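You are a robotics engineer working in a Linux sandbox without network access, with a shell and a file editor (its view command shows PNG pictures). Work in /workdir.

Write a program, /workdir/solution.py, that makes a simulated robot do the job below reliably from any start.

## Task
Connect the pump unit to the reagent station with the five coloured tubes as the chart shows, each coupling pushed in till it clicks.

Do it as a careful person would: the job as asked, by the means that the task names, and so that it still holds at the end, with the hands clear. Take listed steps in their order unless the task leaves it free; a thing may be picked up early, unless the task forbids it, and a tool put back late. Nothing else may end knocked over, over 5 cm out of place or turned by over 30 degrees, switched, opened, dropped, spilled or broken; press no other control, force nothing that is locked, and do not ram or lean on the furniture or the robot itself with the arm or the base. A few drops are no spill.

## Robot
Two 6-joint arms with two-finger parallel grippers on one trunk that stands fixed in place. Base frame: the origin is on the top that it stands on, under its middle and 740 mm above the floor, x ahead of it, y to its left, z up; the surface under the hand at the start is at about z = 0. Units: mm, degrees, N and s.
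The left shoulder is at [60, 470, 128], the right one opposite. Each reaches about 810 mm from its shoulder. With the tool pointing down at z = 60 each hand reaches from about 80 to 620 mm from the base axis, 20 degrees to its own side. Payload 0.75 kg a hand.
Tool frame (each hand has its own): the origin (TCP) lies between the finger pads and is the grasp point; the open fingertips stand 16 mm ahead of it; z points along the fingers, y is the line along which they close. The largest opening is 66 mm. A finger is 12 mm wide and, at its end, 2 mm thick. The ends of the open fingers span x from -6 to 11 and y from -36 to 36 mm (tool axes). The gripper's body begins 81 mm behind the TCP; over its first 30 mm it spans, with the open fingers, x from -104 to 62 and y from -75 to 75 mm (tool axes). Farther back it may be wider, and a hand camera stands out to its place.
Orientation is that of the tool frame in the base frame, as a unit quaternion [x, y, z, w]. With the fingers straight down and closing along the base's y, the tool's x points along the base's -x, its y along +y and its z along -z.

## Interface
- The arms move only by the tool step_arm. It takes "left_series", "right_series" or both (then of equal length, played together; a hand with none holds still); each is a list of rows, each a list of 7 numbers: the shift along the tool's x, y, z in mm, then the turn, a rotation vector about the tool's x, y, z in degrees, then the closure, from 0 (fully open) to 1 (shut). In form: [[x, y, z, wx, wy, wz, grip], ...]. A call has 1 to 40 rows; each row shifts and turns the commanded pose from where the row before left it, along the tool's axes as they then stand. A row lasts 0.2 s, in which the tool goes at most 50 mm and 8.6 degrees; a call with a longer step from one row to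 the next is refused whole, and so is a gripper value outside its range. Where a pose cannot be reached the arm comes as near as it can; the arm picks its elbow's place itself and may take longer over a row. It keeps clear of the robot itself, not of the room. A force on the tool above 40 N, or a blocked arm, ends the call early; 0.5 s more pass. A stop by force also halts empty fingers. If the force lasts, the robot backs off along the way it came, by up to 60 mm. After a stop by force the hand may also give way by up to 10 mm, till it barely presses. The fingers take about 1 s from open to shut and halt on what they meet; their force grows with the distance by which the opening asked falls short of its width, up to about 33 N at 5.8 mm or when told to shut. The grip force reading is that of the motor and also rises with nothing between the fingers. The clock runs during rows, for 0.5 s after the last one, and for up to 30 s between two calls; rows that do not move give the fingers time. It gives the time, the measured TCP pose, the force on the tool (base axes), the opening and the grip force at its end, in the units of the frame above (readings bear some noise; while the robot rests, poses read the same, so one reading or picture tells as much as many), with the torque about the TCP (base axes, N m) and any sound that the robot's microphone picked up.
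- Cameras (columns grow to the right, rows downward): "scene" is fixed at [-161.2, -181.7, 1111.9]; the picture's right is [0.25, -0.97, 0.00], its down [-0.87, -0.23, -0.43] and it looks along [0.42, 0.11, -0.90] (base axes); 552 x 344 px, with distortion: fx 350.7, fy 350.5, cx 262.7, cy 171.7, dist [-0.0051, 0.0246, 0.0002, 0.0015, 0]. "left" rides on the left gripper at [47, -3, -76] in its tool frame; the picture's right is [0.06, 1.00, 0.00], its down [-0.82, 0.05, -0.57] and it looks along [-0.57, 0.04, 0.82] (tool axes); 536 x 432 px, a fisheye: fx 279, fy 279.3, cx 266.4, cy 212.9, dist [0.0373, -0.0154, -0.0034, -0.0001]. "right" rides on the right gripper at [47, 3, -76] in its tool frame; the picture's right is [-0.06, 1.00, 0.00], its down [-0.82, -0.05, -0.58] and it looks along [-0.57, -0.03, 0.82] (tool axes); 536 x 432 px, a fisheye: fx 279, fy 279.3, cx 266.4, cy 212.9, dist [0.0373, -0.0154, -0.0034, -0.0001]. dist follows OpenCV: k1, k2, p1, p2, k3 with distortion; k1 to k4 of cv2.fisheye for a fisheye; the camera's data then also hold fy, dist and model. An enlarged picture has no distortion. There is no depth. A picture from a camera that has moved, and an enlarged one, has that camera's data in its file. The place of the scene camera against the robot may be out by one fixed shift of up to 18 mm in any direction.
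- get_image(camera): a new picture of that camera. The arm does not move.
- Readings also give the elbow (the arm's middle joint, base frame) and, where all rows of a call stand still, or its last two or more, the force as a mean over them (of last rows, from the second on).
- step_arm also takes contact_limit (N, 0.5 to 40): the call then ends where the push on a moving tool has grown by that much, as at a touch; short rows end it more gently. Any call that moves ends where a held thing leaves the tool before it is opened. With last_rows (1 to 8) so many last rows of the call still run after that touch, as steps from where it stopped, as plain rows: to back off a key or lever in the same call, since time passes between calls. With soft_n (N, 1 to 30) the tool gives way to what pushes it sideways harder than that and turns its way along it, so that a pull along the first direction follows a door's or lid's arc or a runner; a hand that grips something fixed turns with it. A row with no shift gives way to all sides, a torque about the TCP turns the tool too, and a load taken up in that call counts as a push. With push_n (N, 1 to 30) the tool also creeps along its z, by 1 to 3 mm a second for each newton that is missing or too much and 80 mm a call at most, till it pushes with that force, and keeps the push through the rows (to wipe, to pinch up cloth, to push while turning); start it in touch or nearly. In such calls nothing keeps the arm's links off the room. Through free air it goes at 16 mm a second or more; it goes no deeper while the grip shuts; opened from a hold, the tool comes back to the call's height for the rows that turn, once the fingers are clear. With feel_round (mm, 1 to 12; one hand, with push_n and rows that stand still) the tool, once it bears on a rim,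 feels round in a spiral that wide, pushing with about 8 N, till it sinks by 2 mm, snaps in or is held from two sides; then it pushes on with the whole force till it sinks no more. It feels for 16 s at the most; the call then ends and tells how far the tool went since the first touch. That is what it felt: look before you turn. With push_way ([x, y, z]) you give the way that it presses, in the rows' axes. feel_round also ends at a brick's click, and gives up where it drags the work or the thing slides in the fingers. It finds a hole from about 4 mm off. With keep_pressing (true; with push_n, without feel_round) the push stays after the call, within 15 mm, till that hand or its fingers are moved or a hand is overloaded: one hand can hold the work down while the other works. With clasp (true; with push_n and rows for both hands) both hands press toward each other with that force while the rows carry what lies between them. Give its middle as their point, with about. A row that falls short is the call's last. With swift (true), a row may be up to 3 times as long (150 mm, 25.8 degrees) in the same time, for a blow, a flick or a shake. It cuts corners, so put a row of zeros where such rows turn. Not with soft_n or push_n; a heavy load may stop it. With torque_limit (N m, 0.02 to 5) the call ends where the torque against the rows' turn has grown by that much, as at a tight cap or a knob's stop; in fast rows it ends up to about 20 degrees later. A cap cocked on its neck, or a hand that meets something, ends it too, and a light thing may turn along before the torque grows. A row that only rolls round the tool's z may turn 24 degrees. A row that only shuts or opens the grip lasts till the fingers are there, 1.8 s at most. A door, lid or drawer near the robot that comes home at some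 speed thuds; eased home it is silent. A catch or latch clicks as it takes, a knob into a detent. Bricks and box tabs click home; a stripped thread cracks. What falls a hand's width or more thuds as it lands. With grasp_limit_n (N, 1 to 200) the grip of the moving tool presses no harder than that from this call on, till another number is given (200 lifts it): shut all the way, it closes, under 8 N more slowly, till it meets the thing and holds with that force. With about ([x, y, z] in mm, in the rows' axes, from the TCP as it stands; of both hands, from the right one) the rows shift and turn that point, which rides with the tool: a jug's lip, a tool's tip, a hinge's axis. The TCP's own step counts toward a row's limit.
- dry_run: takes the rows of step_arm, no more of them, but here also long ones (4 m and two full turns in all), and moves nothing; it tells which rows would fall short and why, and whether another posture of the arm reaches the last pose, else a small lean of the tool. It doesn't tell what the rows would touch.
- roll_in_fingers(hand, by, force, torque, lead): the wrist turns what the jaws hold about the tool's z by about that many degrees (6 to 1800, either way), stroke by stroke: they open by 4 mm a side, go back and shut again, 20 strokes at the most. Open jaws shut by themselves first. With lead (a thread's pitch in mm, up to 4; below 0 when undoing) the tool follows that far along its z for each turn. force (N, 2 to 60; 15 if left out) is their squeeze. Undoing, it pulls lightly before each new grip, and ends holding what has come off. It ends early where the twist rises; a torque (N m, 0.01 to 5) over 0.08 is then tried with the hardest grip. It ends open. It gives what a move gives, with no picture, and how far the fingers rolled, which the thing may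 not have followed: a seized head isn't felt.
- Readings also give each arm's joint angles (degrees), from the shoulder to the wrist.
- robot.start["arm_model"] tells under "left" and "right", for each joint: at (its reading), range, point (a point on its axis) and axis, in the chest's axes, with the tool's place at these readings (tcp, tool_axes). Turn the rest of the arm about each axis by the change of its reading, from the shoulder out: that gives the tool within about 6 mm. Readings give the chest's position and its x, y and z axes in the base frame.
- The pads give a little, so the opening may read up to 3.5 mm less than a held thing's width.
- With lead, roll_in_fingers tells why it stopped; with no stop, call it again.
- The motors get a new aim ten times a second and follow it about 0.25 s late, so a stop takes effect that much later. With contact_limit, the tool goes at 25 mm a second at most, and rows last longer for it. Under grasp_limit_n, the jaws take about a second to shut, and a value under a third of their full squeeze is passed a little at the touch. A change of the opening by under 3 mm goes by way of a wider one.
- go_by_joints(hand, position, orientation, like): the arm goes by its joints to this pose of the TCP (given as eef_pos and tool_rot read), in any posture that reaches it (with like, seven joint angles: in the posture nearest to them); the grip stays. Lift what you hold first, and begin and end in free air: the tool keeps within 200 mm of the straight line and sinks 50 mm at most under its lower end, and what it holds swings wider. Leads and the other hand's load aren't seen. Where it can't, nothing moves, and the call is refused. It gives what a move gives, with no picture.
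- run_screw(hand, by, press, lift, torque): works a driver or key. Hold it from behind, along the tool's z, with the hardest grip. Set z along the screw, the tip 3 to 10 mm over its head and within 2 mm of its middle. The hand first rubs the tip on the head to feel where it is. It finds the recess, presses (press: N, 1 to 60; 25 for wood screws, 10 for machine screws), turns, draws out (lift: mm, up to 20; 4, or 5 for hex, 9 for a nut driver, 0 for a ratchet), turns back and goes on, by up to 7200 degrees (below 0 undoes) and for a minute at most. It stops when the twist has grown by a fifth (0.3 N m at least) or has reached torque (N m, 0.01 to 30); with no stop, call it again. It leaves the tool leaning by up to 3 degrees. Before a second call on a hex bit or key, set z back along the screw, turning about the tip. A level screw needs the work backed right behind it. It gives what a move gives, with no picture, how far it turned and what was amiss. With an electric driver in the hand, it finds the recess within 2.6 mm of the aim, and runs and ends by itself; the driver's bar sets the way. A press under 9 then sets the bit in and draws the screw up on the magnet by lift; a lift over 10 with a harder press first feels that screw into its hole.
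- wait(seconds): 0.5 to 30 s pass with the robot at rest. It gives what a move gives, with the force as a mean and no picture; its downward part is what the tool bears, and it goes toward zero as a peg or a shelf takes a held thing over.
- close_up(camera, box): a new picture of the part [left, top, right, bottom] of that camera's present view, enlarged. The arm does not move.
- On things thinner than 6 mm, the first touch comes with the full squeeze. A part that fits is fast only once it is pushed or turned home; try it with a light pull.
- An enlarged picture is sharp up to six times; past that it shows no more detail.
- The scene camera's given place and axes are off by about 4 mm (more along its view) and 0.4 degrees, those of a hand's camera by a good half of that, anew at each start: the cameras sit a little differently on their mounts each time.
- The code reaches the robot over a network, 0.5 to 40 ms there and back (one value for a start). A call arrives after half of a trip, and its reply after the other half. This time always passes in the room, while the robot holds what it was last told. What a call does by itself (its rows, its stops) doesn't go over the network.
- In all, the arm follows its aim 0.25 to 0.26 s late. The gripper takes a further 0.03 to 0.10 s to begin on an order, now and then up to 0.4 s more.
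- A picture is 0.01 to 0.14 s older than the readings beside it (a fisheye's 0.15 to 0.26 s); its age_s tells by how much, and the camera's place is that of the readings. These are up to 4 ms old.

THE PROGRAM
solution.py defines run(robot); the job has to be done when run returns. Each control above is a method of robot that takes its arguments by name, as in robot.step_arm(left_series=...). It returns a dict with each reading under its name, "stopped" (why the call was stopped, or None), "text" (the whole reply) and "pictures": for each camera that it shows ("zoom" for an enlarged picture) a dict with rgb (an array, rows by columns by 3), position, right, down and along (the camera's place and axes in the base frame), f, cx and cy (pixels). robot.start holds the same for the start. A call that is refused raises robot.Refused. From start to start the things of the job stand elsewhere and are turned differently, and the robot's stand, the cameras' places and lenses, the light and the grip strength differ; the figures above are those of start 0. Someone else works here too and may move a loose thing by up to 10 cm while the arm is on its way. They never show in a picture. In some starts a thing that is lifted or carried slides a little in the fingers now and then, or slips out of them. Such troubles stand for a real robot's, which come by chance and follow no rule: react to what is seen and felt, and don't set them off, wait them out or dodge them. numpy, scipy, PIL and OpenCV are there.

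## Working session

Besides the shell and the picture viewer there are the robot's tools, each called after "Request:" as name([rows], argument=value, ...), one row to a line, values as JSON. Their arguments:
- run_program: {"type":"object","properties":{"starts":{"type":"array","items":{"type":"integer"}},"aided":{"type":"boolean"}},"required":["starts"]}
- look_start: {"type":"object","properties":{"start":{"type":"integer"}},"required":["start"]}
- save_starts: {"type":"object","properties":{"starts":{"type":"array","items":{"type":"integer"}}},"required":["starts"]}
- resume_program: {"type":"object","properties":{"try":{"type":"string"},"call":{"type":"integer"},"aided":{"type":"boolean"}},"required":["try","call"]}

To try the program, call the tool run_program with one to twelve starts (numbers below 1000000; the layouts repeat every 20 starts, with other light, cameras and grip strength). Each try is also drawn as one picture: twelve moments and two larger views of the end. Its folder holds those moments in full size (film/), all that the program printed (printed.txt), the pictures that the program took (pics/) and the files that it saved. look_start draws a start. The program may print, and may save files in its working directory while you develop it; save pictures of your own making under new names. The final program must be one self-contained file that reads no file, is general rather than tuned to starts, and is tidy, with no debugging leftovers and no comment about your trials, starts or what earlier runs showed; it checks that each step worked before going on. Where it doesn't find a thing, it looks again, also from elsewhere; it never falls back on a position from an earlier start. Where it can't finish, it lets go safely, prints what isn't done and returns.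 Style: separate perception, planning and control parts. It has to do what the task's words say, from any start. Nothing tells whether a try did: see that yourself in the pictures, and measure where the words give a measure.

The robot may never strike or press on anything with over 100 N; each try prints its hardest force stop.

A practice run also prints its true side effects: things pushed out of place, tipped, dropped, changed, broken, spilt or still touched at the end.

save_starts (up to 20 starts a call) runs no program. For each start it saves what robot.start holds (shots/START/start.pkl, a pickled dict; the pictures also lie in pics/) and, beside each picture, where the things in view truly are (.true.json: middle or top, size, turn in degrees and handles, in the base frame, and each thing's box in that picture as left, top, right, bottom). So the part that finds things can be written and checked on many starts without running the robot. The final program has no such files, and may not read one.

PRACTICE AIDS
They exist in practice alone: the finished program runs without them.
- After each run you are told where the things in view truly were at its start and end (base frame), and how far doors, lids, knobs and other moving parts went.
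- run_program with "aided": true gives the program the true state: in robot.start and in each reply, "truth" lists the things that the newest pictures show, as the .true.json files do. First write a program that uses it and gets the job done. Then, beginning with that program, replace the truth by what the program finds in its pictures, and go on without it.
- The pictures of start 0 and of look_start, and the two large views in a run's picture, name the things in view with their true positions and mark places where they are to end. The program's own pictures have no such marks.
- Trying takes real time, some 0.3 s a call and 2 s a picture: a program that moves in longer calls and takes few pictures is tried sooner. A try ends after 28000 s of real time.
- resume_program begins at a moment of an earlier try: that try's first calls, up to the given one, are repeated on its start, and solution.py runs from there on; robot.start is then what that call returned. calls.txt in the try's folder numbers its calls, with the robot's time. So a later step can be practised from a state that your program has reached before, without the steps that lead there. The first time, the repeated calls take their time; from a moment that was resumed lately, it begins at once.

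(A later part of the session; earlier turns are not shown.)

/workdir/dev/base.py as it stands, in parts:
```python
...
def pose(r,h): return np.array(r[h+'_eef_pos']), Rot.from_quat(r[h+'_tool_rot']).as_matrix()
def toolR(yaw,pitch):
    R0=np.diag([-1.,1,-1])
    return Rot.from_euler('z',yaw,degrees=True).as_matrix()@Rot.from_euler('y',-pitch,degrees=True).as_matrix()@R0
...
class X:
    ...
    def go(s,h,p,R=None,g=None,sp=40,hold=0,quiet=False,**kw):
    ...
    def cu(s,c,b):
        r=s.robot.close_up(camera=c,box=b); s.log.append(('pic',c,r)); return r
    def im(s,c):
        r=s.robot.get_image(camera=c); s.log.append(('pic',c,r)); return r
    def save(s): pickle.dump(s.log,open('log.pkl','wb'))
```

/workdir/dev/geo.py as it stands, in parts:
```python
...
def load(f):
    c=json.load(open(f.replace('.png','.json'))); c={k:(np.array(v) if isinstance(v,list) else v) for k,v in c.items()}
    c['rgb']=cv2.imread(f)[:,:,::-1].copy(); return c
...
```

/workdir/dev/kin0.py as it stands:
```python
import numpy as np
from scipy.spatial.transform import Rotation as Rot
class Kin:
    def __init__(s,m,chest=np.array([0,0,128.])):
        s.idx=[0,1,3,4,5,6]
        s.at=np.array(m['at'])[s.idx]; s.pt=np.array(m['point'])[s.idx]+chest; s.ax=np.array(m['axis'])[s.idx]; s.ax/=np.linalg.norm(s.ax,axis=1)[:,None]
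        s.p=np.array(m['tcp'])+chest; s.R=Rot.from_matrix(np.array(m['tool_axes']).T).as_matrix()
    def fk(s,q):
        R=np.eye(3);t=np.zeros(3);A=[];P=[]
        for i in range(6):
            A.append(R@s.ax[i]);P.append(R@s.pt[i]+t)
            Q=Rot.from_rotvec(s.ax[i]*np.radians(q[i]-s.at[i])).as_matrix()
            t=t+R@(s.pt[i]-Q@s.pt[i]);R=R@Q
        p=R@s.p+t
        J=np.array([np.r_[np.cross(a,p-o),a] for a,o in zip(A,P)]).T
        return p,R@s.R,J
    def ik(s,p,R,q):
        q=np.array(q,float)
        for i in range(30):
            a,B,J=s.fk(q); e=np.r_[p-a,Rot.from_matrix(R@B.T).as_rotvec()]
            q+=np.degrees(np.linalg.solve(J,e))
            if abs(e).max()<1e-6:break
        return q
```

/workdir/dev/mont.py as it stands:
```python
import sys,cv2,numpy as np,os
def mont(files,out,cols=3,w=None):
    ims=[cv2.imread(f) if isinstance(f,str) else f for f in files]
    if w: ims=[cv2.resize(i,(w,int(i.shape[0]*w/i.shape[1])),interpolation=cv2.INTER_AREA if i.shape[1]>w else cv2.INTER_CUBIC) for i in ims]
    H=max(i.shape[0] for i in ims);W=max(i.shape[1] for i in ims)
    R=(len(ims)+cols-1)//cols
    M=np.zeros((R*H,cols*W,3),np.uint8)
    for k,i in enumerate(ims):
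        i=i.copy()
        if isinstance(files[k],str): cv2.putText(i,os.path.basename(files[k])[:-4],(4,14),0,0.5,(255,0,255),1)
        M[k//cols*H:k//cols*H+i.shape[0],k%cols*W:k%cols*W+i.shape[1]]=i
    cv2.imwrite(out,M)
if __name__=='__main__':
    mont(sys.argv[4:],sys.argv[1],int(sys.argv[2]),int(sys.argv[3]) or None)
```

```bash
cd /workdir; cat dev/base.py dev/kin0.py > solution.py; cat >> solution.py <<'EOF'
DB=np.array([.3,.6,.55,.2,.2,.45])
def servo(x,h,p,R=None,n=3):
    K=Kin(x.robot.start['arm_model'][h]) if 'arm_model' in x.robot.start else None
    p=np.array(p,float)
    if R is None: R=x.cmd[h][1]
    for i in range(n):
        q=np.array(x.r[h+'_joint angles'])[K.idx]
        qm=K.ik(*pose(x.r,h),q); qt=K.ik(p,R,qm); qc=K.ik(*x.cmd[h],qm)
        e=qt-qm
        qn=np.where(abs(e)>.08,qt+np.sign(e)*DB,qm+np.clip(qc-qm,-DB*.7,DB*.7))
        a,B,_=K.fk(qn)
        x.go(h,a,B,hold=1,quiet=True)
        print('  servo err',pose(x.r,h)[0]-p,np.degrees(Rot.from_matrix(pose(x.r,h)[1]@R.T).as_rotvec()))
def run(robot):
    x=X(robot)
    x.go('right',[200,-300,250],toolR(0,30))
    x.go('left',[220,200,200],toolR(90,30),g=0.45)
    x.go('left',[249,225,80],toolR(90,30))
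    servo(x,'left',[249,225,70],toolR(90,30))
    x.im('left'); x.cu('left',[150,20,390,260])
    servo(x,'left',[249,234,35],toolR(90,30))
    x.cu('left',[170,40,370,240])
    r=x.go('left',[249,234,5],sp=3,contact_limit=4)
    print(r['text'])
    x.cu('left',[170,40,370,240])
    x.cmd['left']=pose(r,'left')
    x.go('left',x.cmd['left'][0],hold=2)
    x.go('left',x.cmd['left'][0],g=1,hold=2)
    x.cu('left',[170,40,370,240])
    x.go('left',[249,234,80],hold=2)
    x.cu('left',[170,40,370,240])
    x.go('left',[249,112,75],toolR(0,30),hold=2)
    x.im('left');x.cu('left',[170,40,370,240])
    servo(x,'left',[300,110,60],toolR(0,30))
    x.cu('left',[170,40,370,240])
    x.go('right',[250,-130,150],toolR(75,40))
    x.cu('right',[200,130,340,270])
    x.im('scene')
    x.save()
EOF
```

```text
(no output)
```

Request:
run_program(starts=[8])

```text
start 8: the program ran to its end; ended at 26 s after 29 calls; force stops 0; side effects: none; picture: runs/005_start8/film.png
truly, at the start (base frame, mm): blue tube middle [254.0, -49.0, 3.0]; blue coupling middle [249.0, 239.0, 8.0], turned -89.0 degrees; blue coupling middle [259.0, -337.0, 8.0], turned -97.0 degrees; green tube middle [179.0, -62.0, 3.0]; green coupling middle [182.0, 226.0, 8.0], turned -62.0 degrees; green coupling middle [175.0, -350.0, 8.0], turned -70.0 degrees; red tube middle [325.0, -97.0, 3.0]; red coupling middle [337.0, 190.0, 8.0], turned -48.0 degrees; red coupling middle [313.0, -385.0, 8.0], turned -49.0 degrees; yellow tube middle [106.0, 78.0, 3.0]; yellow coupling middle [158.0, 362.0, 8.0], turned -74.0 degrees; yellow coupling middle [55.0, -205.0, 8.0], turned -117.0 degrees; black tube middle [215.0, -50.0, 3.0]; black coupling middle [215.0, 238.0, 8.0], turned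 -66.0 degrees; black coupling middle [215.0, -338.0, 8.0], turned -72.0 degrees
truly, at the end (base frame, mm): blue tube middle [254.0, -49.0, 3.0]; blue coupling middle [249.0, 239.0, 8.0], turned 94.0 degrees; blue coupling middle [259.0, -337.0, 8.0], turned -132.0 degrees; green tube middle [179.0, -62.0, 3.0]; green coupling middle [182.0, 226.0, 8.0], turned -62.0 degrees; green coupling middle [175.0, -350.0, 8.0], turned -70.0 degrees; red tube middle [325.0, -97.0, 3.0]; red coupling middle [337.0, 190.0, 8.0], turned -48.0 degrees; red coupling middle [313.0, -385.0, 8.0], turned -49.0 degrees; yellow tube middle [106.0, 78.0, 3.0]; yellow coupling middle [158.0, 362.0, 8.0], turned -74.0 degrees; yellow coupling middle [55.0, -205.0, 8.0], turned -117.0 degrees; black tube middle [215.0, -50.0, 3.0]; black coupling middle [215.0, 238.0, 8.0], turned -66.0 degrees; black coupling middle [215.0, -338.0, 8.0], turned -72.0 degrees
 J [61.5, 14.0, 0.0, 104.6, -13.7, 87.2, 154.9] None 6.0 1.0
  servo err [ 1.  -0.5 -0.9] [-0.  -0.   0.2]
  servo err [ 1.1 -0.4 -1.2] [-0.1 -0.1  0.1]
  servo err [ 0.6 -0.3 -0.8] [-0.   0.1 -0.3]
  servo err [ 1.7  0.2 -0.9] [ 0.1 -0.1  0.1]
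  servo err [ 0.2 -0.2 -0.7] [-0.3 -0.2  0.2]
  servo err [ 0.5 -1.3  0.1] [-0.   0.2  0. ]
go left [249. 234.   5.] -> [249.9 231.4  30. ] [-0.2 -0.2  0.3] w 36.1 F [-1.4, 2.9, 0.2] J [60.6, 19.2, 0.0, 109.8, -14.3, 78.1, 156.7] stopped in row 5 (left hand): the force on the tool changed by as much as was asked; the commanded pose now lies on the row's line, as far along as the tool got 13.2 1.3
t: 13.2
left_eef_pos: [249.9, 231.4, 30.0]
left_tool_rot: [-0.682, 0.684, 0.184, 0.181]
left_wrist_force: [-1.4, 2.9, 0.2]
left_wrist_torque: [-0.05, -0.07, 0.05]
left_width: 36.1
left_finger_force: 0.0
left_joint angles: [60.6, 19.2, 0.0, 109.8, -14.3, 78.1, 156.7]
left_elbow: [135.0, 335.7, 392.3]
right_eef_pos: [197.5, -301.7, 249.2]
right_tool_rot: [0.003, 0.966, 0.002, 0.259]
right_wrist_force: [0.0, 1.1, 0.7]
right_wrist_torque: [-0.02, 0.03, 0.05]
right_width: 65.8
right_finger_force: 0.0
right_joint angles: [77.2, -35.9, 0.0, 122.8, -29.1, 86.2, 77.7]
right_elbow: [33.7, -595.6, 405.4]
left joints allow a turn about the tool's z of: [330.0, -10.0]
chest position: [0.1, 0.0, 128.0]
chest axes: [[1.0, 0.0, 0.0], [0.0, 1.0, 0.0], [0.0, 0.0, 1.0]]
head pan, tilt: [-1.2, 58.6]
stopped in row 5 (left hand): the force on the tool changed by as much as was asked; the commanded pose now lies on the row's line, as far along as the tool got
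go left [249.9 231.4  30. ] -> [249.8 231.3  30.1] [0. 0. 0.] w 36.1 F [-0.3, 1.6, -0.2] J [60.6, 19.2, 0.0, 109.7, -14.3, 78.1, 156.7] None 14.4 1.1
go left [249.9 231.4  30. ] -> [249.9 231.   30. ] [-0.1 -0.1 -0.1] w 0.0 F [-0.6, 0.8, 0.0] J [60.6, 19.2, 0.0, 109.7, -14.3, 78.0, 156.7] None 15.9 1.1
go left [249. 234.  80.] -> [247.7 236.1  76.3] [0.9 0.4 0.1] w 0.0 F [-1.1, 0.9, -2.3] J [60.6, 14.0, 0.0, 107.6, -14.1, 86.2, 154.7] None 17.3 0.9
go left [249. 112.  75.] -> [249.  112.1  70.4] [ 0.3 -0.1  0.3] w 0.0 F [1.9, -4.3, -1.5] J [76.1, 11.9, 0.0, 111.7, -36.5, 55.0, 97.3] None 20.6 2.3
  servo err [-1.8  1.6 -2.6] [ 0.1  0.2 -0.2]
  servo err [-1.1  2.3 -2.3] [ 0.5 -0.1 -0.2]
  servo err [-0.7  1.7 -1.1] [ 0.5 -0.   0. ]
go right [ 250. -130.  150.] -> [ 245.4 -132.5  149.5] [-0.5  0.6  0.1] w 65.8 F [-2.9, -2.3, -0.5] J [54.4, -12.4, 0.0, 128.1, 27.5, 29.8, -40.5] None 26.1 1.7
```

```bash
cd /workdir; rm v/m.png; python3 dev/mont.py v/m.png 3 0 $(ls runs/005_start8/pics/*.png | grep -v 000_ | head -6)
```

```text
(no output)
```

View /workdir/v/m.png

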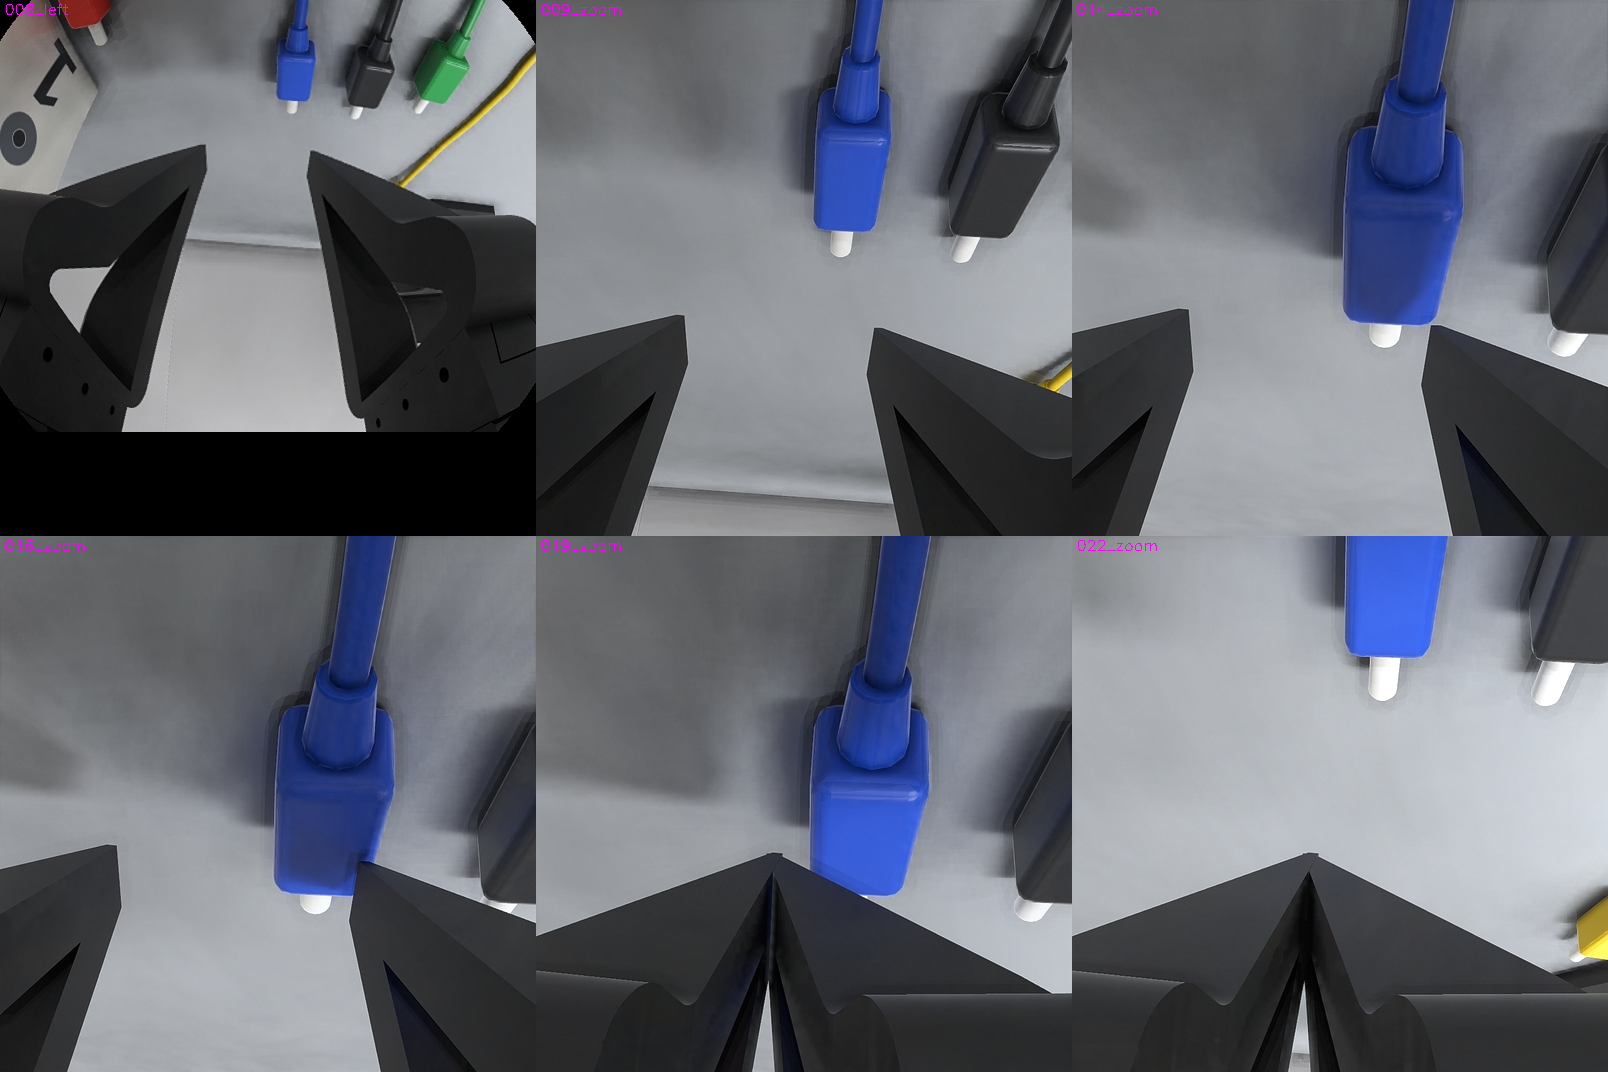

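```bash
cd /workdir; cat dev/base.py dev/kin0.py > solution.py; cat >> solution.py <<'EOF'
def run(robot):
    x=X(robot)
    x.go('left',[230,500,300],toolR(0,0)); x.go('right',[230,-500,300],toolR(0,0),hold=1)
    r=x.im('scene'); c=r['pictures']['scene']; T=r['truth']
    T=T['things'] if isinstance(T,dict) else T
    def proj(P):
        d=np.array(P)-c['position']; z=d@c['along']; return np.array([c['cx']+c['f']*(d@c['right'])/z,c['cy']+c['f']*(d@c['down'])/z])
    for X0,X1 in ((0,260),(240,500)):
      for Y0,Y1 in ((-480,-140),(-170,170),(140,480)):
        uv=np.array([proj([a,b,0]) for a in (X0,X1) for b in (Y0,Y1)])
        lo=np.clip(uv.min(0),0,[551,343]);hi=np.clip(uv.max(0),0,[551,343])
        x.cu('scene',[int(lo[0]),int(lo[1]),int(hi[0]),int(hi[1])])
    C=[t for t in T if 'coupling' in t['name']]
    fx=max(t['centre'][0] for t in C)+15
    for h,s in (('left',1),('right',-1)):
        x.go(h,[230,s*300,250],toolR(0,20))
        for p,yaw,pitch in [([fx-170,s*180,170],0,30),([fx-130,s*20,120],s*20,30),([fx-120,s*130,80],0,30),([fx-120,s*300,110],-s*30,30),([fx-150,s*200,220],-s*15,10),([fx-100,s*60,80],0,30)]:
            x.go(h,p,toolR(yaw,pitch),hold=2,quiet=True); x.im(h)
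        x.go(h,[fx-170,s*200,150],toolR(s*90,30),g=0.5,quiet=True)
        for t in C:
            p=np.array(t['centre'])
            if p[1]*s>0 and 130<p[0]<fx-80:
                x.go(h,[p[0],p[1]-s*40,70],toolR(s*85,30),hold=2); x.im(h); x.cu(h,[150,20,390,260])
        x.go(h,[230,s*300,250],toolR(0,20),quiet=True)
        x.go(h,[230,s*500,300],toolR(0,0),quiet=True)
    x.save()
EOF
```

```text
(no output)
```

Request:
run_program(starts=[8,13,19,10], aided=true)

```text
start 8: the program ran to its end; ended at 55 s after 62 calls; force stops 1, the hardest at 44 N; side effects: none; picture: runs/006_start8/film.png
truly, at the start (base frame, mm): blue tube middle [254.0, -49.0, 3.0]; blue coupling middle [249.0, 239.0, 8.0], turned -89.0 degrees; blue coupling middle [259.0, -337.0, 8.0], turned -97.0 degrees; green tube middle [179.0, -62.0, 3.0]; green coupling middle [182.0, 226.0, 8.0], turned -62.0 degrees; green coupling middle [175.0, -350.0, 8.0], turned -70.0 degrees; red tube middle [325.0, -97.0, 3.0]; red coupling middle [337.0, 190.0, 8.0], turned -48.0 degrees; red coupling middle [313.0, -385.0, 8.0], turned -49.0 degrees; yellow tube middle [106.0, 78.0, 3.0]; yellow coupling middle [158.0, 362.0, 8.0], turned -74.0 degrees; yellow coupling middle [55.0, -205.0, 8.0], turned -117.0 degrees; black tube middle [215.0, -50.0, 3.0]; black coupling middle [215.0, 238.0, 8.0], turned -66.0 degrees; black coupling middle [215.0, -338.0, 8.0], turned -72.0 degrees
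truly, at the end (base frame, mm): blue tube middle [254.0, -49.0, 3.0]; blue coupling middle [249.0, 239.0, 8.0], turned -89.0 degrees; blue coupling middle [259.0, -337.0, 8.0], turned -97.0 degrees; green tube middle [179.0, -62.0, 3.0]; green coupling middle [182.0, 226.0, 8.0], turned -62.0 degrees; green coupling middle [175.0, -350.0, 8.0], turned -70.0 degrees; red tube middle [325.0, -97.0, 3.0]; red coupling middle [337.0, 190.0, 8.0], turned -48.0 degrees; red coupling middle [313.0, -385.0, 8.0], turned -49.0 degrees; yellow tube middle [106.0, 78.0, 3.0]; yellow coupling middle [158.0, 362.0, 8.0], turned -74.0 degrees; yellow coupling middle [55.0, -205.0, 8.0], turned -117.0 degrees; black tube middle [215.0, -50.0, 3.0]; black coupling middle [215.0, 238.0, 8.0], turned -66.0 degrees; black coupling middle [215.0, -338.0, 8.0], turned -72.0 degrees
go left [230. 500. 300.] -> [228.3 499.2 298.3] [-1.   0.   0.1] w 66.2 F [2.6, 0.5, 2.8] J [-10.9, -33.4, 0.0, 106.6, 1.0, 107.0, -10.5] None 2.5 1.6
go right [ 230. -500.  300.] -> [ 230.2 -500.8  298.3] [ 0.9  0.  -0.1] w 65.8 F [2.7, 0.8, 2.9] J [-11.3, -33.0, 0.0, 106.4, 0.9, 106.9, -11.0] None 5.2 1.8
go left [230. 300. 250.] -> [233.1 404.9 274.5] [-0.8 11.1  2.3] w 66.2 F [-0.1, 1.2, -2.9] J [24.5, -37.6, 0.0, 114.2, -3.6, 95.2, 26.2] stopped in row 5 (left hand): the arm was blocked; the commanded pose is now the measured one 6.8 1.5
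go left [249. 199.  70.] -> [264.7 424.  157.1] [-2.1 19.6  5.9] w 32.7 F [0.2, -1.2, 1.9] J [27.4, -7.8, 0.0, 119.1, -15.5, 98.0, 114.9] None 21.5 1.5
go left [182. 186.  70.] -> [204.5 407.5 176.7] [-1.7 20.1  5.8] w 32.7 F [3.0, -1.8, 0.8] J [36.8, -16.6, 0.0, 124.0, -10.9, 104.5, 122.5] None 22.9 1.3
go left [158. 322.  70.] -> [168.6 539.8 187.9] [-2.1 19.9  5.9] w 32.7 F [2.6, -1.1, 2.4] J [6.9, -35.3, 0.0, 135.3, -24.9, 101.9, 92.1] None 24.7 1.7
go left [215. 198.  70.] -> [227.7 425.3 165. ] [-1.5 20.6  5.9] w 32.7 F [-3.8, 1.8, -1.0] J [30.7, -13.8, 0.0, 123.9, -13.9, 101.0, 117.3] None 26.4 1.7
go right [ 230. -300.  250.] -> [ 231.5 -302.   250.3] [0.4 0.4 0.2] w 65.8 F [-0.1, -0.9, 1.3] J [57.8, -30.8, 0.0, 116.5, -16.3, 83.5, 57.9] None 32.3 1.5
go right [ 259. -297.   70.] -> [ 257.4 -295.7   69.8] [ 0.3  0.2 -0.4] w 32.8 F [0.5, 2.9, -1.7] J [55.2, 5.9, 0.0, 120.2, -18.6, 78.3, 148.3] None 48.0 1.7
go right [ 175. -310.   70.] -> [ 178.  -305.3   70.3] [ 0.2  0.1 -0.1] w 32.8 F [2.1, 3.0, -0.9] J [67.3, -1.8, 0.0, 130.1, -13.4, 78.9, 158.2] None 49.6 1.2
go right [ 215. -298.   70.] -> [ 214.7 -297.9   71.2] [ 0.1  0.1 -0.4] w 32.8 F [-2.9, -2.9, 0.4] J [61.6, 1.9, 0.0, 125.3, -16.0, 78.9, 153.6] None 51.0 0.9

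start 13: the program ran to its end; ended at 58 s after 62 calls; force stops 0; side effects: none; picture: runs/006_start13/film.png
truly, at the start (base frame, mm): blue tube middle [416.0, -83.0, 3.0]; blue coupling middle [400.0, 204.0, 8.0], turned 95.0 degrees; blue coupling middle [446.0, -370.0, 8.0], turned 105.0 degrees; green tube middle [340.0, -91.0, 3.0]; green coupling middle [328.0, 197.0, 8.0], turned -11.0 degrees; green coupling middle [338.0, -378.0, 8.0], turned -32.0 degrees; red tube middle [374.0, 29.0, 3.0]; red coupling middle [359.0, 317.0, 8.0], turned 27.0 degrees; red coupling middle [386.0, -259.0, 8.0], turned 79.0 degrees; yellow tube middle [206.0, 97.0, 3.0]; yellow coupling middle [218.0, 385.0, 8.0], turned -67.0 degrees; yellow coupling middle [194.0, -191.0, 8.0], turned -109.0 degrees; black tube middle [304.0, 39.0, 3.0]; black coupling middle [288.0, 326.0, 8.0], turned -11.0 degrees; black coupling middle [310.0, -249.0, 8.0], turned 47.0 degrees
truly, at the end (base frame, mm): blue tube middle [416.0, -83.0, 3.0]; blue coupling middle [400.0, 204.0, 8.0], turned 95.0 degrees; blue coupling middle [446.0, -370.0, 8.0], turned 105.0 degrees; green tube middle [340.0, -91.0, 3.0]; green coupling middle [328.0, 197.0, 8.0], turned -11.0 degrees; green coupling middle [338.0, -378.0, 8.0], turned -32.0 degrees; red tube middle [374.0, 29.0, 3.0]; red coupling middle [359.0, 317.0, 8.0], turned 27.0 degrees; red coupling middle [386.0, -259.0, 8.0], turned 79.0 degrees; yellow tube middle [206.0, 97.0, 3.0]; yellow coupling middle [218.0, 385.0, 8.0], turned -67.0 degrees; yellow coupling middle [194.0, -191.0, 8.0], turned -109.0 degrees; black tube middle [304.0, 39.0, 3.0]; black coupling middle [288.0, 326.0, 8.0], turned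 -11.0 degrees; black coupling middle [310.0, -249.0, 8.0], turned 47.0 degrees
go left [230. 500. 300.] -> [228.3 499.8 300.3] [-0.8  0.1  0.1] w 65.6 F [2.5, 0.5, 2.7] J [-11.0, -33.3, 0.0, 106.1, 0.8, 107.4, -10.6] None 2.5 1.8
go right [ 230. -500.  300.] -> [ 232.6 -503.   296.1] [1.1 0.1 0.1] w 66.2 F [1.2, 0.0, 2.6] J [-12.1, -32.6, 0.0, 106.5, 1.1, 106.5, -11.9] None 5.2 1.7
go left [230. 300. 250.] -> [229.  302.7 251.1] [-0.8  0.2 -0.3] w 65.6 F [0.4, -1.1, 2.0] J [58.4, -31.4, 0.0, 116.9, -16.5, 83.5, 58.6] None 7.0 1.7
go left [328. 157.  70.] -> [325.3 159.1  71.5] [0.2 0.3 0.1] w 33.1 F [-4.1, 4.7, 0.3] J [57.9, 31.1, 0.0, 80.4, -17.4, 93.4, 145.6] None 22.3 1.9
go left [359. 277.  70.] -> [358.1 276.2  65.7] [0.2 0.8 0.3] w 33.1 F [3.4, -4.3, -1.0] J [45.2, 19.4, 0.0, 101.2, -22.2, 81.2, 137.8] None 24.1 1.6
go left [218. 345.  70.] -> [219.5 342.2  72.1] [-0.2 -0.1  0. ] w 33.1 F [2.3, -3.6, -0.5] J [56.3, -4.4, 0.0, 132.7, -18.6, 76.3, 149.8] None 25.8 1.7
go left [288. 286.  70.] -> [284.8 285.5  69.6] [-0.5  0.   0. ] w 33.1 F [-3.8, 3.4, -0.8] J [52.6, 9.6, 0.0, 115.0, -19.8, 78.7, 145.6] None 27.3 1.0
go right [ 230. -300.  250.] -> [ 228.1 -301.7  250.3] [ 0.5  0.5 -0. ] w 66.2 F [0.5, -1.2, -0.4] J [58.7, -31.1, 0.0, 116.7, -16.4, 83.9, 59.1] None 33.5 1.1
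go right [ 338. -338.   70.] -> [ 337.8 -335.1   67.2] [ 0.3  0.6 -0.1] w 32.9 F [2.6, 2.5, -0.9] J [40.7, 10.2, 0.0, 114.7, -24.1, 75.2, 136.0] None 49.2 1.6
go right [ 194. -151.   70.] -> [ 196.1 -153.    69.5] [ 0.1 -0.2  0.4] w 32.9 F [-1.5, -4.2, -1.1] J [73.2, 22.4, 0.0, 95.4, -11.1, 90.1, 160.6] None 51.4 1.7
go right [ 310. -209.   70.] -> [ 308.7 -210.5   66.1] [-0.3  0.4 -0.1] w 32.9 F [-0.5, 0.0, -1.3] J [56.1, 22.5, 0.0, 96.1, -18.1, 86.2, 146.2] None 53.1 1.4

start 19: the program ran to its end; ended at 49 s after 53 calls; force stops 2, the hardest at 48 N; side effects: none; picture: runs/006_start19/film.png
truly, at the start (base frame, mm): blue tube middle [325.0, -150.0, 3.0]; blue coupling middle [337.0, 138.0, 8.0], turned -93.0 degrees; blue coupling middle [312.0, -438.0, 8.0], turned -102.0 degrees; green tube middle [152.0, 53.0, 3.0]; green coupling middle [152.0, 341.0, 8.0], turned -62.0 degrees; green coupling middle [153.0, -235.0, 8.0], turned -69.0 degrees; red tube middle [296.0, -67.0, 3.0]; red coupling middle [305.0, 221.0, 8.0], turned -49.0 degrees; red coupling middle [286.0, -355.0, 8.0], turned -50.0 degrees; yellow tube middle [59.0, 12.0, 3.0]; yellow coupling middle [39.0, 299.0, 8.0], turned -60.0 degrees; yellow coupling middle [79.0, -275.0, 8.0], turned -103.0 degrees; black tube middle [221.0, -103.0, 3.0]; black coupling middle [204.0, 185.0, 8.0], turned -58.0 degrees; black coupling middle [238.0, -391.0, 8.0], turned -66.0 degrees
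truly, at the end (base frame, mm): blue tube middle [325.0, -150.0, 3.0]; blue coupling middle [337.0, 138.0, 8.0], turned -93.0 degrees; blue coupling middle [312.0, -438.0, 8.0], turned -102.0 degrees; green tube middle [152.0, 53.0, 3.0]; green coupling middle [152.0, 341.0, 8.0], turned -62.0 degrees; green coupling middle [153.0, -235.0, 8.0], turned -69.0 degrees; red tube middle [296.0, -67.0, 3.0]; red coupling middle [305.0, 221.0, 8.0], turned -49.0 degrees; red coupling middle [286.0, -355.0, 8.0], turned -50.0 degrees; yellow tube middle [59.0, 12.0, 3.0]; yellow coupling middle [39.0, 299.0, 8.0], turned -60.0 degrees; yellow coupling middle [79.0, -275.0, 8.0], turned -103.0 degrees; black tube middle [221.0, -103.0, 3.0]; black coupling middle [204.0, 185.0, 8.0], turned -58.0 degrees; black coupling middle [238.0, -391.0, 8.0], turned -66.0 degrees
go left [230. 500. 300.] -> [232.6 500.4 300.2] [-0.3 -0.1 -0.1] w 66.0 F [2.2, -1.1, 2.6] J [-10.4, -32.7, 0.0, 105.8, 0.3, 106.9, -10.4] None 1.1 1.0
go right [ 230. -500.  300.] -> [ 230.1 -499.6  297.7] [ 0.9 -0.1 -0.1] w 66.0 F [2.1, 1.3, 2.7] J [-10.9, -33.2, 0.0, 106.6, 1.0, 106.7, -10.6] None 3.9 1.7
go left [230. 300. 250.] -> [232.4 419.4 276.6] [-0.2 11.9  2.6] w 66.0 F [0.0, -0.3, -2.5] J [20.0, -37.9, 0.0, 113.8, -3.2, 96.7, 22.0] stopped in row 5 (left hand): the arm was blocked (upper arm on something outside); the commanded pose is now the measured one 5.6 1.4
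go left [152. 301.  70.] -> [169.  478.9 213.4] [-2.  19.1 17.2] w 32.9 F [1.2, -2.3, 1.7] J [21.7, -29.8, 0.0, 127.4, -15.4, 113.3, 116.7] None 18.7 2.3
go left [204. 145.  70.] -> [264.7 347.7 188.7] [-1.6 19.5 17.2] w 32.9 F [-2.7, 2.6, -1.2] J [36.2, -0.1, 0.0, 104.6, -6.7, 109.7, 133.0] None 20.7 1.5
go right [ 230. -300.  250.] -> [ 228.8 -301.1  251.6] [ 0.9 -0.1 -0.1] w 66.0 F [-1.0, 0.5, 1.8] J [58.9, -31.4, 0.0, 116.8, -16.7, 83.4, 59.3] None 26.7 1.8
go right [ 153. -195.   70.] -> [ 157.4 -191.2   74.6] [ 0.9 -0.6 -0.2] w 32.9 F [0.5, 0.0, 2.3] J [76.9, 13.8, 0.0, 107.5, -9.2, 86.5, 165.1] None 42.5 2.0
go right [ 238. -351.   70.] -> [ 241.2 -346.4   71. ] [ 0.3 -0.1 -0.3] w 32.9 F [2.2, 3.5, -1.4] J [52.2, -2.6, 0.0, 130.9, -20.3, 75.3, 146.8] None 44.6 2.5

start 10: the program ran to its end; ended at 54 s after 56 calls; force stops 0; side effects: none; picture: runs/006_start10/film.png
truly, at the start (base frame, mm): blue tube middle [263.0, 102.0, 4.0]; blue coupling middle [217.0, 386.0, 8.0], turned 144.0 degrees; blue coupling middle [312.0, -181.0, 8.0], turned 16.0 degrees; green tube middle [266.0, 86.0, 3.0]; green coupling middle [294.0, 373.0, 8.0], turned 30.0 degrees; green coupling middle [231.0, -199.0, 8.0], turned -101.0 degrees; red tube middle [350.0, -38.0, 5.0]; red coupling middle [373.0, 248.0, 9.0], turned -100.0 degrees; red coupling middle [338.0, -325.0, 8.0], turned -54.0 degrees; yellow tube middle [231.0, -86.0, 3.0]; yellow coupling middle [177.0, 197.0, 8.0], turned 79.0 degrees; yellow coupling middle [284.0, -369.0, 8.0], turned -57.0 degrees; black tube middle [361.0, 44.0, 4.0]; black coupling middle [359.0, 332.0, 8.0], turned -101.0 degrees; black coupling middle [360.0, -243.0, 8.0], turned -167.0 degrees
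truly, at the end (base frame, mm): blue tube middle [263.0, 102.0, 4.0]; blue coupling middle [217.0, 386.0, 8.0], turned 144.0 degrees; blue coupling middle [312.0, -181.0, 8.0], turned 16.0 degrees; green tube middle [266.0, 86.0, 3.0]; green coupling middle [294.0, 373.0, 8.0], turned 30.0 degrees; green coupling middle [231.0, -199.0, 8.0], turned -101.0 degrees; red tube middle [350.0, -38.0, 5.0]; red coupling middle [373.0, 248.0, 9.0], turned -100.0 degrees; red coupling middle [338.0, -325.0, 8.0], turned -54.0 degrees; yellow tube middle [231.0, -86.0, 3.0]; yellow coupling middle [177.0, 197.0, 8.0], turned 79.0 degrees; yellow coupling middle [284.0, -369.0, 8.0], turned -57.0 degrees; black tube middle [361.0, 44.0, 4.0]; black coupling middle [359.0, 332.0, 8.0], turned -101.0 degrees; black coupling middle [360.0, -243.0, 8.0], turned -167.0 degrees
go left [230. 500. 300.] -> [229.3 500.3 301.3] [-0.8 -0.2  0.3] w 66.2 F [2.8, 0.0, 2.8] J [-11.1, -33.2, 0.0, 105.9, 0.8, 107.3, -10.5] None 2.3 2.2
go right [ 230. -500.  300.] -> [ 229.3 -502.6  297. ] [1.  0.2 0.1] w 65.8 F [2.0, 0.4, 2.3] J [-12.0, -33.1, 0.0, 106.6, 0.9, 106.9, -11.8] None 5.2 2.6
go left [230. 300. 250.] -> [228.6 302.5 252.9] [-0.5 -0.  -0.2] w 66.2 F [0.9, -0.1, 1.0] J [58.9, -31.4, 0.0, 116.5, -16.8, 84.0, 58.8] None 7.0 1.1
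go left [217. 346.  70.] -> [215.8 341.6  69.8] [-0.1 -0.3  0.2] w 33.0 F [1.2, -2.7, -0.8] J [57.1, -4.1, 0.0, 133.1, -18.4, 76.2, 150.9] None 22.7 2.3
go left [294. 333.  70.] -> [290.9 331.9  70.2] [-0.1 -0.1  0.2] w 33.0 F [-2.1, 2.3, 0.3] J [46.9, 4.8, 0.0, 121.8, -22.4, 75.6, 142.0] None 24.0 1.2
go left [177. 157.  70.] -> [178.2 161.3  71.3] [ 0.1 -0.3  0.1] w 33.0 F [-0.9, 4.7, 0.1] J [75.1, 20.2, 0.0, 98.6, -10.0, 89.6, 162.8] None 26.1 1.6
go right [ 230. -300.  250.] -> [ 228.  -303.5  251.1] [ 0.7  0.1 -0.1] w 65.8 F [0.5, -0.6, 0.8] J [58.7, -31.6, 0.0, 117.0, -16.7, 83.7, 59.2] None 32.2 1.5
go right [ 231. -159.   70.] -> [ 230.3 -162.7   72.2] [ 0.1 -0.1 -0.8] w 33.0 F [-0.8, -4.2, -0.3] J [68.2, 22.7, 0.0, 94.3, -12.7, 90.2, 157.0] None 47.6 1.1
go right [ 284. -329.   70.] -> [ 282.1 -324.5   68.4] [ 0.4  0.2 -0.3] w 33.0 F [2.0, 2.9, -0.6] J [48.6, 4.8, 0.0, 122.0, -21.3, 75.8, 143.3] None 49.5 1.2
```

```bash
cd /workdir; mkdir -p parts; cat > parts/10_geometry.py <<'EOF'
# ---------------------------------------------------------------- geometry

UP = np.array([0.0, 0.0, 1.0])


def unit(v):
    return v / np.linalg.norm(v)


def turn(axis, degrees):
    return Rotation.from_euler(axis, degrees, degrees=True).as_matrix()


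def wrap(degrees):
    return (degrees + 180.0) % 360.0 - 180.0


class Pose:
    """A rigid placement: rotation R and position p (mm)."""

    def __init__(self, R=None, p=(0, 0, 0)):
        self.R = np.eye(3) if R is None else np.asarray(R, float)
        self.p = np.asarray(p, float)

    def __matmul__(self, other):
        return Pose(self.R @ other.R, self.R @ other.p + self.p)

    def __call__(self, points):
        return np.asarray(points, float) @ self.R.T + self.p

    def inv(self):
        return Pose(self.R.T, -self.R.T @ self.p)

    def shifted(self, by):
        """Moved along the outer frame's axes."""
        return Pose(self.R, self.p + by)

    def nudged(self, step):
        """Moved by a shift (mm) and a rotation vector (degrees) in its own axes."""
        return self @ Pose(Rotation.from_rotvec(step[3:6], degrees=True).as_matrix(), step[:3])

    def step_to(self, other):
        """The step with which nudged() gives the other pose."""
        rel = self.inv() @ other
        return np.r_[rel.p, Rotation.from_matrix(rel.R).as_rotvec(degrees=True)]

    @property
    def heading(self):
        return float(np.degrees(np.arctan2(self.R[1, 0], self.R[0, 0])))


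def level(x, y, z, heading):
    return Pose(turn("z", heading), (x, y, z))


class View:
    """A picture with its camera. The camera's pose has x right, y down and z along the view."""

    def __init__(self, picture):
        self.rgb = picture["rgb"]
        axes = np.column_stack([picture["right"], picture["down"], picture["along"]])
        self.pose = Pose(Rotation.from_matrix(axes).as_matrix(), picture["position"])
        self.focal = np.array([picture["f"], picture.get("fy", picture["f"])], float)
        self.centre = np.array([picture["cx"], picture["cy"]], float)
        self.fisheye = picture.get("model") == "fisheye"
        self.dist = np.asarray(picture.get("dist", np.zeros(5)), float)
        self.size = np.array(self.rgb.shape[1::-1])

    def project(self, points, pose=None):
        """Pixels of points in the base frame; the camera stands at pose, if that is given."""
        pose = pose or self.pose
        local = (np.asarray(points, float) - pose.p) @ pose.R
        k = self.dist
        if self.fisheye:
            off = np.maximum(np.linalg.norm(local[..., :2], axis=-1, keepdims=True), 1e-9)
            a = np.arctan2(off, local[..., 2:])
            xy = local[..., :2] / off * a * (1 + k[0] * a**2 + k[1] * a**4 + k[2] * a**6 + k[3] * a**8)
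        else:
            xy = local[..., :2] / np.maximum(local[..., 2:], 1e-3)
            if k.any():
                x, y = xy[..., 0], xy[..., 1]
                rr = x * x + y * y
                gain = 1 + k[0] * rr + k[1] * rr**2 + k[4] * rr**3
                xy = np.stack([x * gain + 2 * k[2] * x * y + k[3] * (rr + 2 * x * x),
                               y * gain + 2 * k[3] * x * y + k[2] * (rr + 2 * y * y)], -1)
        return xy * self.focal + self.centre

    def rays(self, pixels):
        """Unit rays through the pixels, in the camera's own axes."""
        xy = ((np.asarray(pixels, float) - self.centre) / self.focal).reshape(-1, 1, 2)
        if self.fisheye:
            xy = cv2.fisheye.undistortPoints(xy, np.eye(3), self.dist[:4])
        elif self.dist.any():
            xy = cv2.undistortPoints(xy, np.eye(3), self.dist)
        rays = np.c_[xy.reshape(-1, 2), np.ones(len(xy))]
        return rays / np.linalg.norm(rays, axis=1, keepdims=True)

    def at_height(self, pixels, z):
        rays = self.rays(pixels) @ self.pose.R.T
        return self.pose.p + rays * ((z - self.pose.p[2]) / np.minimum(rays[:, 2:], -1e-6))

    def shows(self, pixels, margin=0):
        return np.all((pixels >= margin) & (pixels <= self.size - 1 - margin), axis=-1)

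    def scale_at(self, point):
        """Pixels per millimetre at the point's distance."""
        return self.focal[0] / np.linalg.norm(point - self.pose.p)


def sample(image, pixels):
    """The image's values at fractional pixels."""
    flat = np.asarray(pixels, np.float32).reshape(-1, pixels.shape[-2], 2)
    values = cv2.remap(image, flat, None, cv2.INTER_LINEAR, borderMode=cv2.BORDER_REPLICATE)
    return values.reshape(pixels.shape[:-1] + image.shape[2:])
EOF
cat > parts/00_head.py <<'EOF'
"""Connect the pump unit to the reagent station with five coloured tubes, as the chart shows."""

import itertools

import cv2
import numpy as np
from scipy.optimize import least_squares
from scipy.spatial.transform import Rotation
EOF
cat > dev/P.py <<'EOF'
import glob,pickle,sys,json,time
for _f in sorted(glob.glob('/workdir/parts/*.py')): exec(compile(open(_f).read(),_f,'exec'))
np.set_printoptions(precision=2,suppress=True,linewidth=200)
sys.path.insert(0,'/workdir/dev')
from mont import mont
def loadview(f):
    c=json.load(open(f.replace('.png','.json'))); c['rgb']=cv2.imread(f)[:,:,::-1].copy(); return View(c)
def bgr(v): return v.rgb[:,:,::-1].copy()
EOF
python3 - <<'EOF'
import sys; sys.path.insert(0,'/workdir/dev')
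from P import *
# table corners read off the montages (pixels at 990 px width)
pts={0:[(768,229),(740,600),(0,445)],1:[(95,243),(717,42)],2:[(153,232),(524,34),(955,562)],3:[(60,330),(402,48),(940,447)],4:[(173,168),(838,84)],5:[(120,272),(484,45),(955,512)],6:[(160,285),(472,84),(928,468)],7:[(188,187),(840,140)],8:[(148,118),(828,92)],9:[(125,345),(418,72),(940,390)],11:[(172,186),(688,172)],12:[(103,208),(747,75),(951,515)],13:[(214,185),(552,58),(870,553)],14:[(103,222),(730,60),(958,468)],15:[(226,190),(548,60),(866,537)],17:[(70,233),(728,22)],18:[(172,200),(803,117),(980,550)]}
for s,p in pts.items():
    v=View(pickle.load(open(f'shots/{s}/start.pkl','rb'))['pictures']['scene'])
    print(s,[tuple(a[:2].round().astype(int).tolist()) for a in v.at_height(np.array(p)*552/990,0)])
EOF
```

```text
0 [(684, -601), (-41, -594), (-116, 692)]
1 [(855, 649), (854, -671)]
2 [(-196, 594), (713, 600), (710, -707)]
3 [(-58, 649), (832, 651), (834, -639)]
4 [(752, 599), (747, -706)]
5 [(-120, 591), (788, 601), (782, -695)]
6 [(-161, 618), (728, 621), (740, -660)]
7 [(730, 615), (725, -683)]
8 [(740, 593), (786, -714)]
9 [(-193, 578), (712, 587), (717, -714)]
11 [(761, 663), (723, -608)]
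12 [(751, 587), (746, -723), (-174, -707)]
13 [(-51, 649), (842, 644), (835, -633)]
14 [(746, 567), (735, -730), (-168, -716)]
15 [(-50, 579), (847, 592), (849, -707)]
17 [(751, 603), (747, -707)]
18 [(811, 588), (810, -717), (-86, -706)]
```

```bash
cd /workdir; cat > parts/20_coupling.py <<'EOF'
# ---------------------------------------------------------------- perception: couplings
# A coupling's frame: origin in the middle of its square body, x toward its nose, z up.

COLOURS = ("green", "yellow", "blue", "black", "red")
BODY_HALF = np.array([15.0, 8.0, 8.0])
NOSE_TIP = 27.0
RELIEF_END = -25.0
TUBE_RADIUS = 3.0


def rounded_box(half, radius):
    ways = np.array([unit(np.array(w, float)) for w in itertools.product(range(3), repeat=3) if any(w)])
    octant = half - radius + radius * ways
    return np.unique(np.vstack([octant * s for s in itertools.product((-1, 1), repeat=3)]).round(2), axis=0)


def lathe(*rings):
    a = np.linspace(0, 2 * np.pi, 20, endpoint=False)
    return np.vstack([np.c_[np.full(len(a), x), r * np.cos(a), r * np.sin(a)] for x, r in rings])


BODY = rounded_box(BODY_HALF, 2.0)
RELIEF = lathe((-BODY_HALF[0], 5.0), (RELIEF_END, 4.0))
NOSE = lathe((BODY_HALF[0], 3.2), (NOSE_TIP - 1, 3.2), (NOSE_TIP, 2.4))
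STUB = lathe((RELIEF_END, TUBE_RADIUS), (RELIEF_END - 12, TUBE_RADIUS))


class Paint:
    """A picture's colours, freed of the cast of its light."""

    def __init__(self, rgb):
        image = cv2.GaussianBlur(rgb.astype(np.float32), (0, 0), 0.7)
        few = image[::4, ::4].reshape(-1, 3)
        top = few.max(1)
        grey = few[(top > 70) & (top < 250) & (top - few.min(1) < 0.3 * top)]
        if len(grey) < 50:
            grey = np.full((1, 3), 140.0, np.float32)
        cast = np.median(grey / grey.mean(1, keepdims=True), axis=0)
        self.image = image / cast
        self.value = self.image.max(2)
        self.level = float(np.median(grey.mean(1)))
        self.chroma = (self.value - self.image.min(2)) / (self.value + 20)

    def tint(self, colour):
        """About 1 where the picture has the colour and 0 or less elsewhere."""
        r, g, b = np.moveaxis(self.image, 2, 0)
        if colour == "black":
            return np.log(0.85 * self.level / (self.value + 5)) / 0.7 - 3 * np.maximum(self.chroma - 0.2, 0)
        lead, full = {"red": (r - np.maximum(1.25 * g, b), 0.5), "green": (g - np.maximum(r, b), 0.3),
                      "blue": (b - np.maximum(r, g), 0.4), "yellow": (np.minimum(r, 2 * g - 0.8 * r) - b, 0.5)}[colour]
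        return np.clip(lead / (self.value + 20) / full, 0, 1.2)


def hull_of(view, points):
    return cv2.convexHull(view.project(points).astype(np.float32))


def within(hull, pixels, margin=0.0):
    """Which pixels lie in a convex outline that has been widened by the margin."""
    a = hull.reshape(-1, 2)
    edge = np.roll(a, -1, 0) - a
    normal = np.c_[edge[:, 1], -edge[:, 0]] / np.maximum(np.linalg.norm(edge, axis=1, keepdims=True), 1e-9)
    return (pixels @ normal.T - (a * normal).sum(1)).max(1) < margin


def outline(view, pose, part, step):
    """Evenly spaced points of a convex part's outline (in its own frame) and their outward normals in the picture."""
    pixels = view.project(pose(part))
    ring = cv2.convexHull(pixels.astype(np.float32), returnPoints=False).ravel()
    ring = np.r_[ring, ring[0]]
    edges = np.diff(pixels[ring], axis=0)
    lengths = np.maximum(np.linalg.norm(edges, axis=1), 1e-9)
    run = np.r_[0, np.cumsum(lengths)]
    at = np.arange(step / 2, run[-1], step)
    k = np.minimum(np.searchsorted(run, at) - 1, len(edges) - 1)
    share = ((at - run[k]) / lengths[k])[:, None]
    points = part[ring[k]] * (1 - share) + part[ring[k + 1]] * share
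    return points, np.c_[edges[k, 1], -edges[k, 0]] / lengths[k, None]


def coupling_outline(view, pose, hidden):
    """The free outline of a coupling's coloured parts, leaving out what the hidden outlines cover."""
    scale = view.scale_at(pose.p)
    step = max(0.8 * scale, 1.0)
    body, relief, stub = (hull_of(view, pose(part)) for part in (BODY, RELIEF, STUB))
    covers = [stub]
    if pose.inv()(view.pose.p)[0] > 0:
        covers.append(hull_of(view, pose(NOSE)))
    found = []
    for part, other in ((BODY, relief), (RELIEF, body)):
        points, normals = outline(view, pose, part, step)
        pixels = view.project(pose(points))
        free = view.shows(pixels, 3)
        for hull in covers + [other]:
            free &= ~within(hull, pixels, 0.6 * scale)
        for hull in hidden:
            free &= ~within(hull, pixels, 1.0 * scale)
        found.append((points[free], normals[free]))
    return np.vstack([f[0] for f in found]), np.vstack([f[1] for f in found])


def find_edges(field, pixels, normals, reach):
    """Where the field falls most steeply along each normal: the offset, and the height of that fall."""
    step = max(0.5, reach / 30)
    s = np.arange(-reach - 4 * step, reach + 4.5 * step, step)
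    profile = sample(field, pixels[:, None] + s[None, :, None] * normals[:, None])
    fall = profile[:, :-6] + profile[:, 1:-5] - profile[:, 5:-1] - profile[:, 6:]
    s = s[3:-3]
    k = np.argmax((fall * np.exp(-0.5 * (s / reach) ** 2))[:, 1:-1], axis=1) + 1
    rows = np.arange(len(k))
    before, peak, after = fall[rows, k - 1], fall[rows, k], fall[rows, k + 1]
    fine = np.clip(0.5 * (before - after) / np.minimum(before - 2 * peak + after, -1e-6), -1, 1)
    return s[k] + fine * step, peak / 2


def fit_coupling(view, field, start, spread, hidden=(), prior=None, reaches=(4, 3, 2, 1.2, 0.8)):
    """Pull a coupling's outline onto the edges of its colour.

    spread tells how far it may lie from the prior (mm, degrees; own axes).
    Returns the pose and the share of the outline that lies on an edge."""
    pose, prior, support = start, prior or start, 0.0
    for reach in reaches:
        points, normals = coupling_outline(view, pose, hidden)
        if len(points) < 15:
            return pose, 0.0
        scale = view.scale_at(pose.p)
        pixels = view.project(pose(points))
        offset, height = find_edges(field, pixels, normals, max(reach * scale, 2.0))
        target = pixels + offset[:, None] * normals
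        clear = height > 0.15
        noise = max(0.06 * reach * scale, 0.4)

        def misses(at):
            return ((view.project(at(points)) - target) * normals).sum(1)

        for _ in range(4):
            miss = misses(pose)
            slopes = np.column_stack([(misses(pose.nudged(d)) - miss) / 0.05 for d in 0.05 * np.eye(6)])
            weight = clear / (1 + (miss / (2 * noise)) ** 2) / (2 * noise) ** 2
            stiff = 1 / np.asarray(spread, float) ** 2
            pose = pose.nudged(np.linalg.solve(slopes.T @ (slopes * weight[:, None]) + np.diag(stiff),
                                               stiff * pose.step_to(prior) - slopes.T @ (weight * miss)))
        support = float(np.mean(clear & (np.abs(misses(pose)) < max(0.45 * scale, 1.2))))
    return pose, support
EOF
cat >> dev/P.py <<'EOF'
def draw(im,v,pose,col=(0,255,255),k=1):
    for part in (BODY,RELIEF,NOSE):
        cv2.polylines(im,[(((hull_of(v,pose(part))+.5)*k-.5)*16).astype(np.int32)],True,col,1,cv2.LINE_AA,4)
def rpy(p): return Rotation.from_matrix(p.R).as_euler('ZYX',degrees=True)
EOF
python3 - <<'EOF'
import sys; sys.path.insert(0,'/workdir/dev')
from P import *
ims=[]
for n in ('009','014','019'):
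    v=loadview(f'runs/005_start8/pics/{n}_zoom.png'); pt=Paint(v.rgb); im=cv2.resize(bgr(v),None,fx=2,fy=2,interpolation=cv2.INTER_CUBIC)
    for col,uv in (('blue',{'009':(315,160),'014':(330,230),'019':(333,260)}),('black',{'009':(470,170)})):
        if n not in uv: continue
        p=v.at_height([uv[n]],8)[0]
        t=time.time()
        pose,s=fit_coupling(v,pt.tint(col),level(*p,90),[20,20,20,5,5,20],reaches=(6,5,4,3,2,1.2,.8,.8))
        print(n,col,pose.p,rpy(pose),s,time.time()-t); draw(im,v,pose,k=2)
    ims.append(im[0:800,480:1072])
mont(ims,'v/m.png',3)
EOF
```

```text
009 blue [237.93 229.71  -4.33] [92.62  3.54 -4.1 ] 0.8618421052631579 0.019093751907348633
009 black [204.42 222.57   3.99] [95.38 11.01 -0.73] 0.7875 0.015936851501464844
014 blue [240.2  228.57   2.25] [92.78  9.73 -0.17] 0.8907563025210085 0.01642632484436035
019 blue [239.52 231.48   0.56] [92.84  4.72 -2.43] 0.8050847457627118 0.016724586486816406
```

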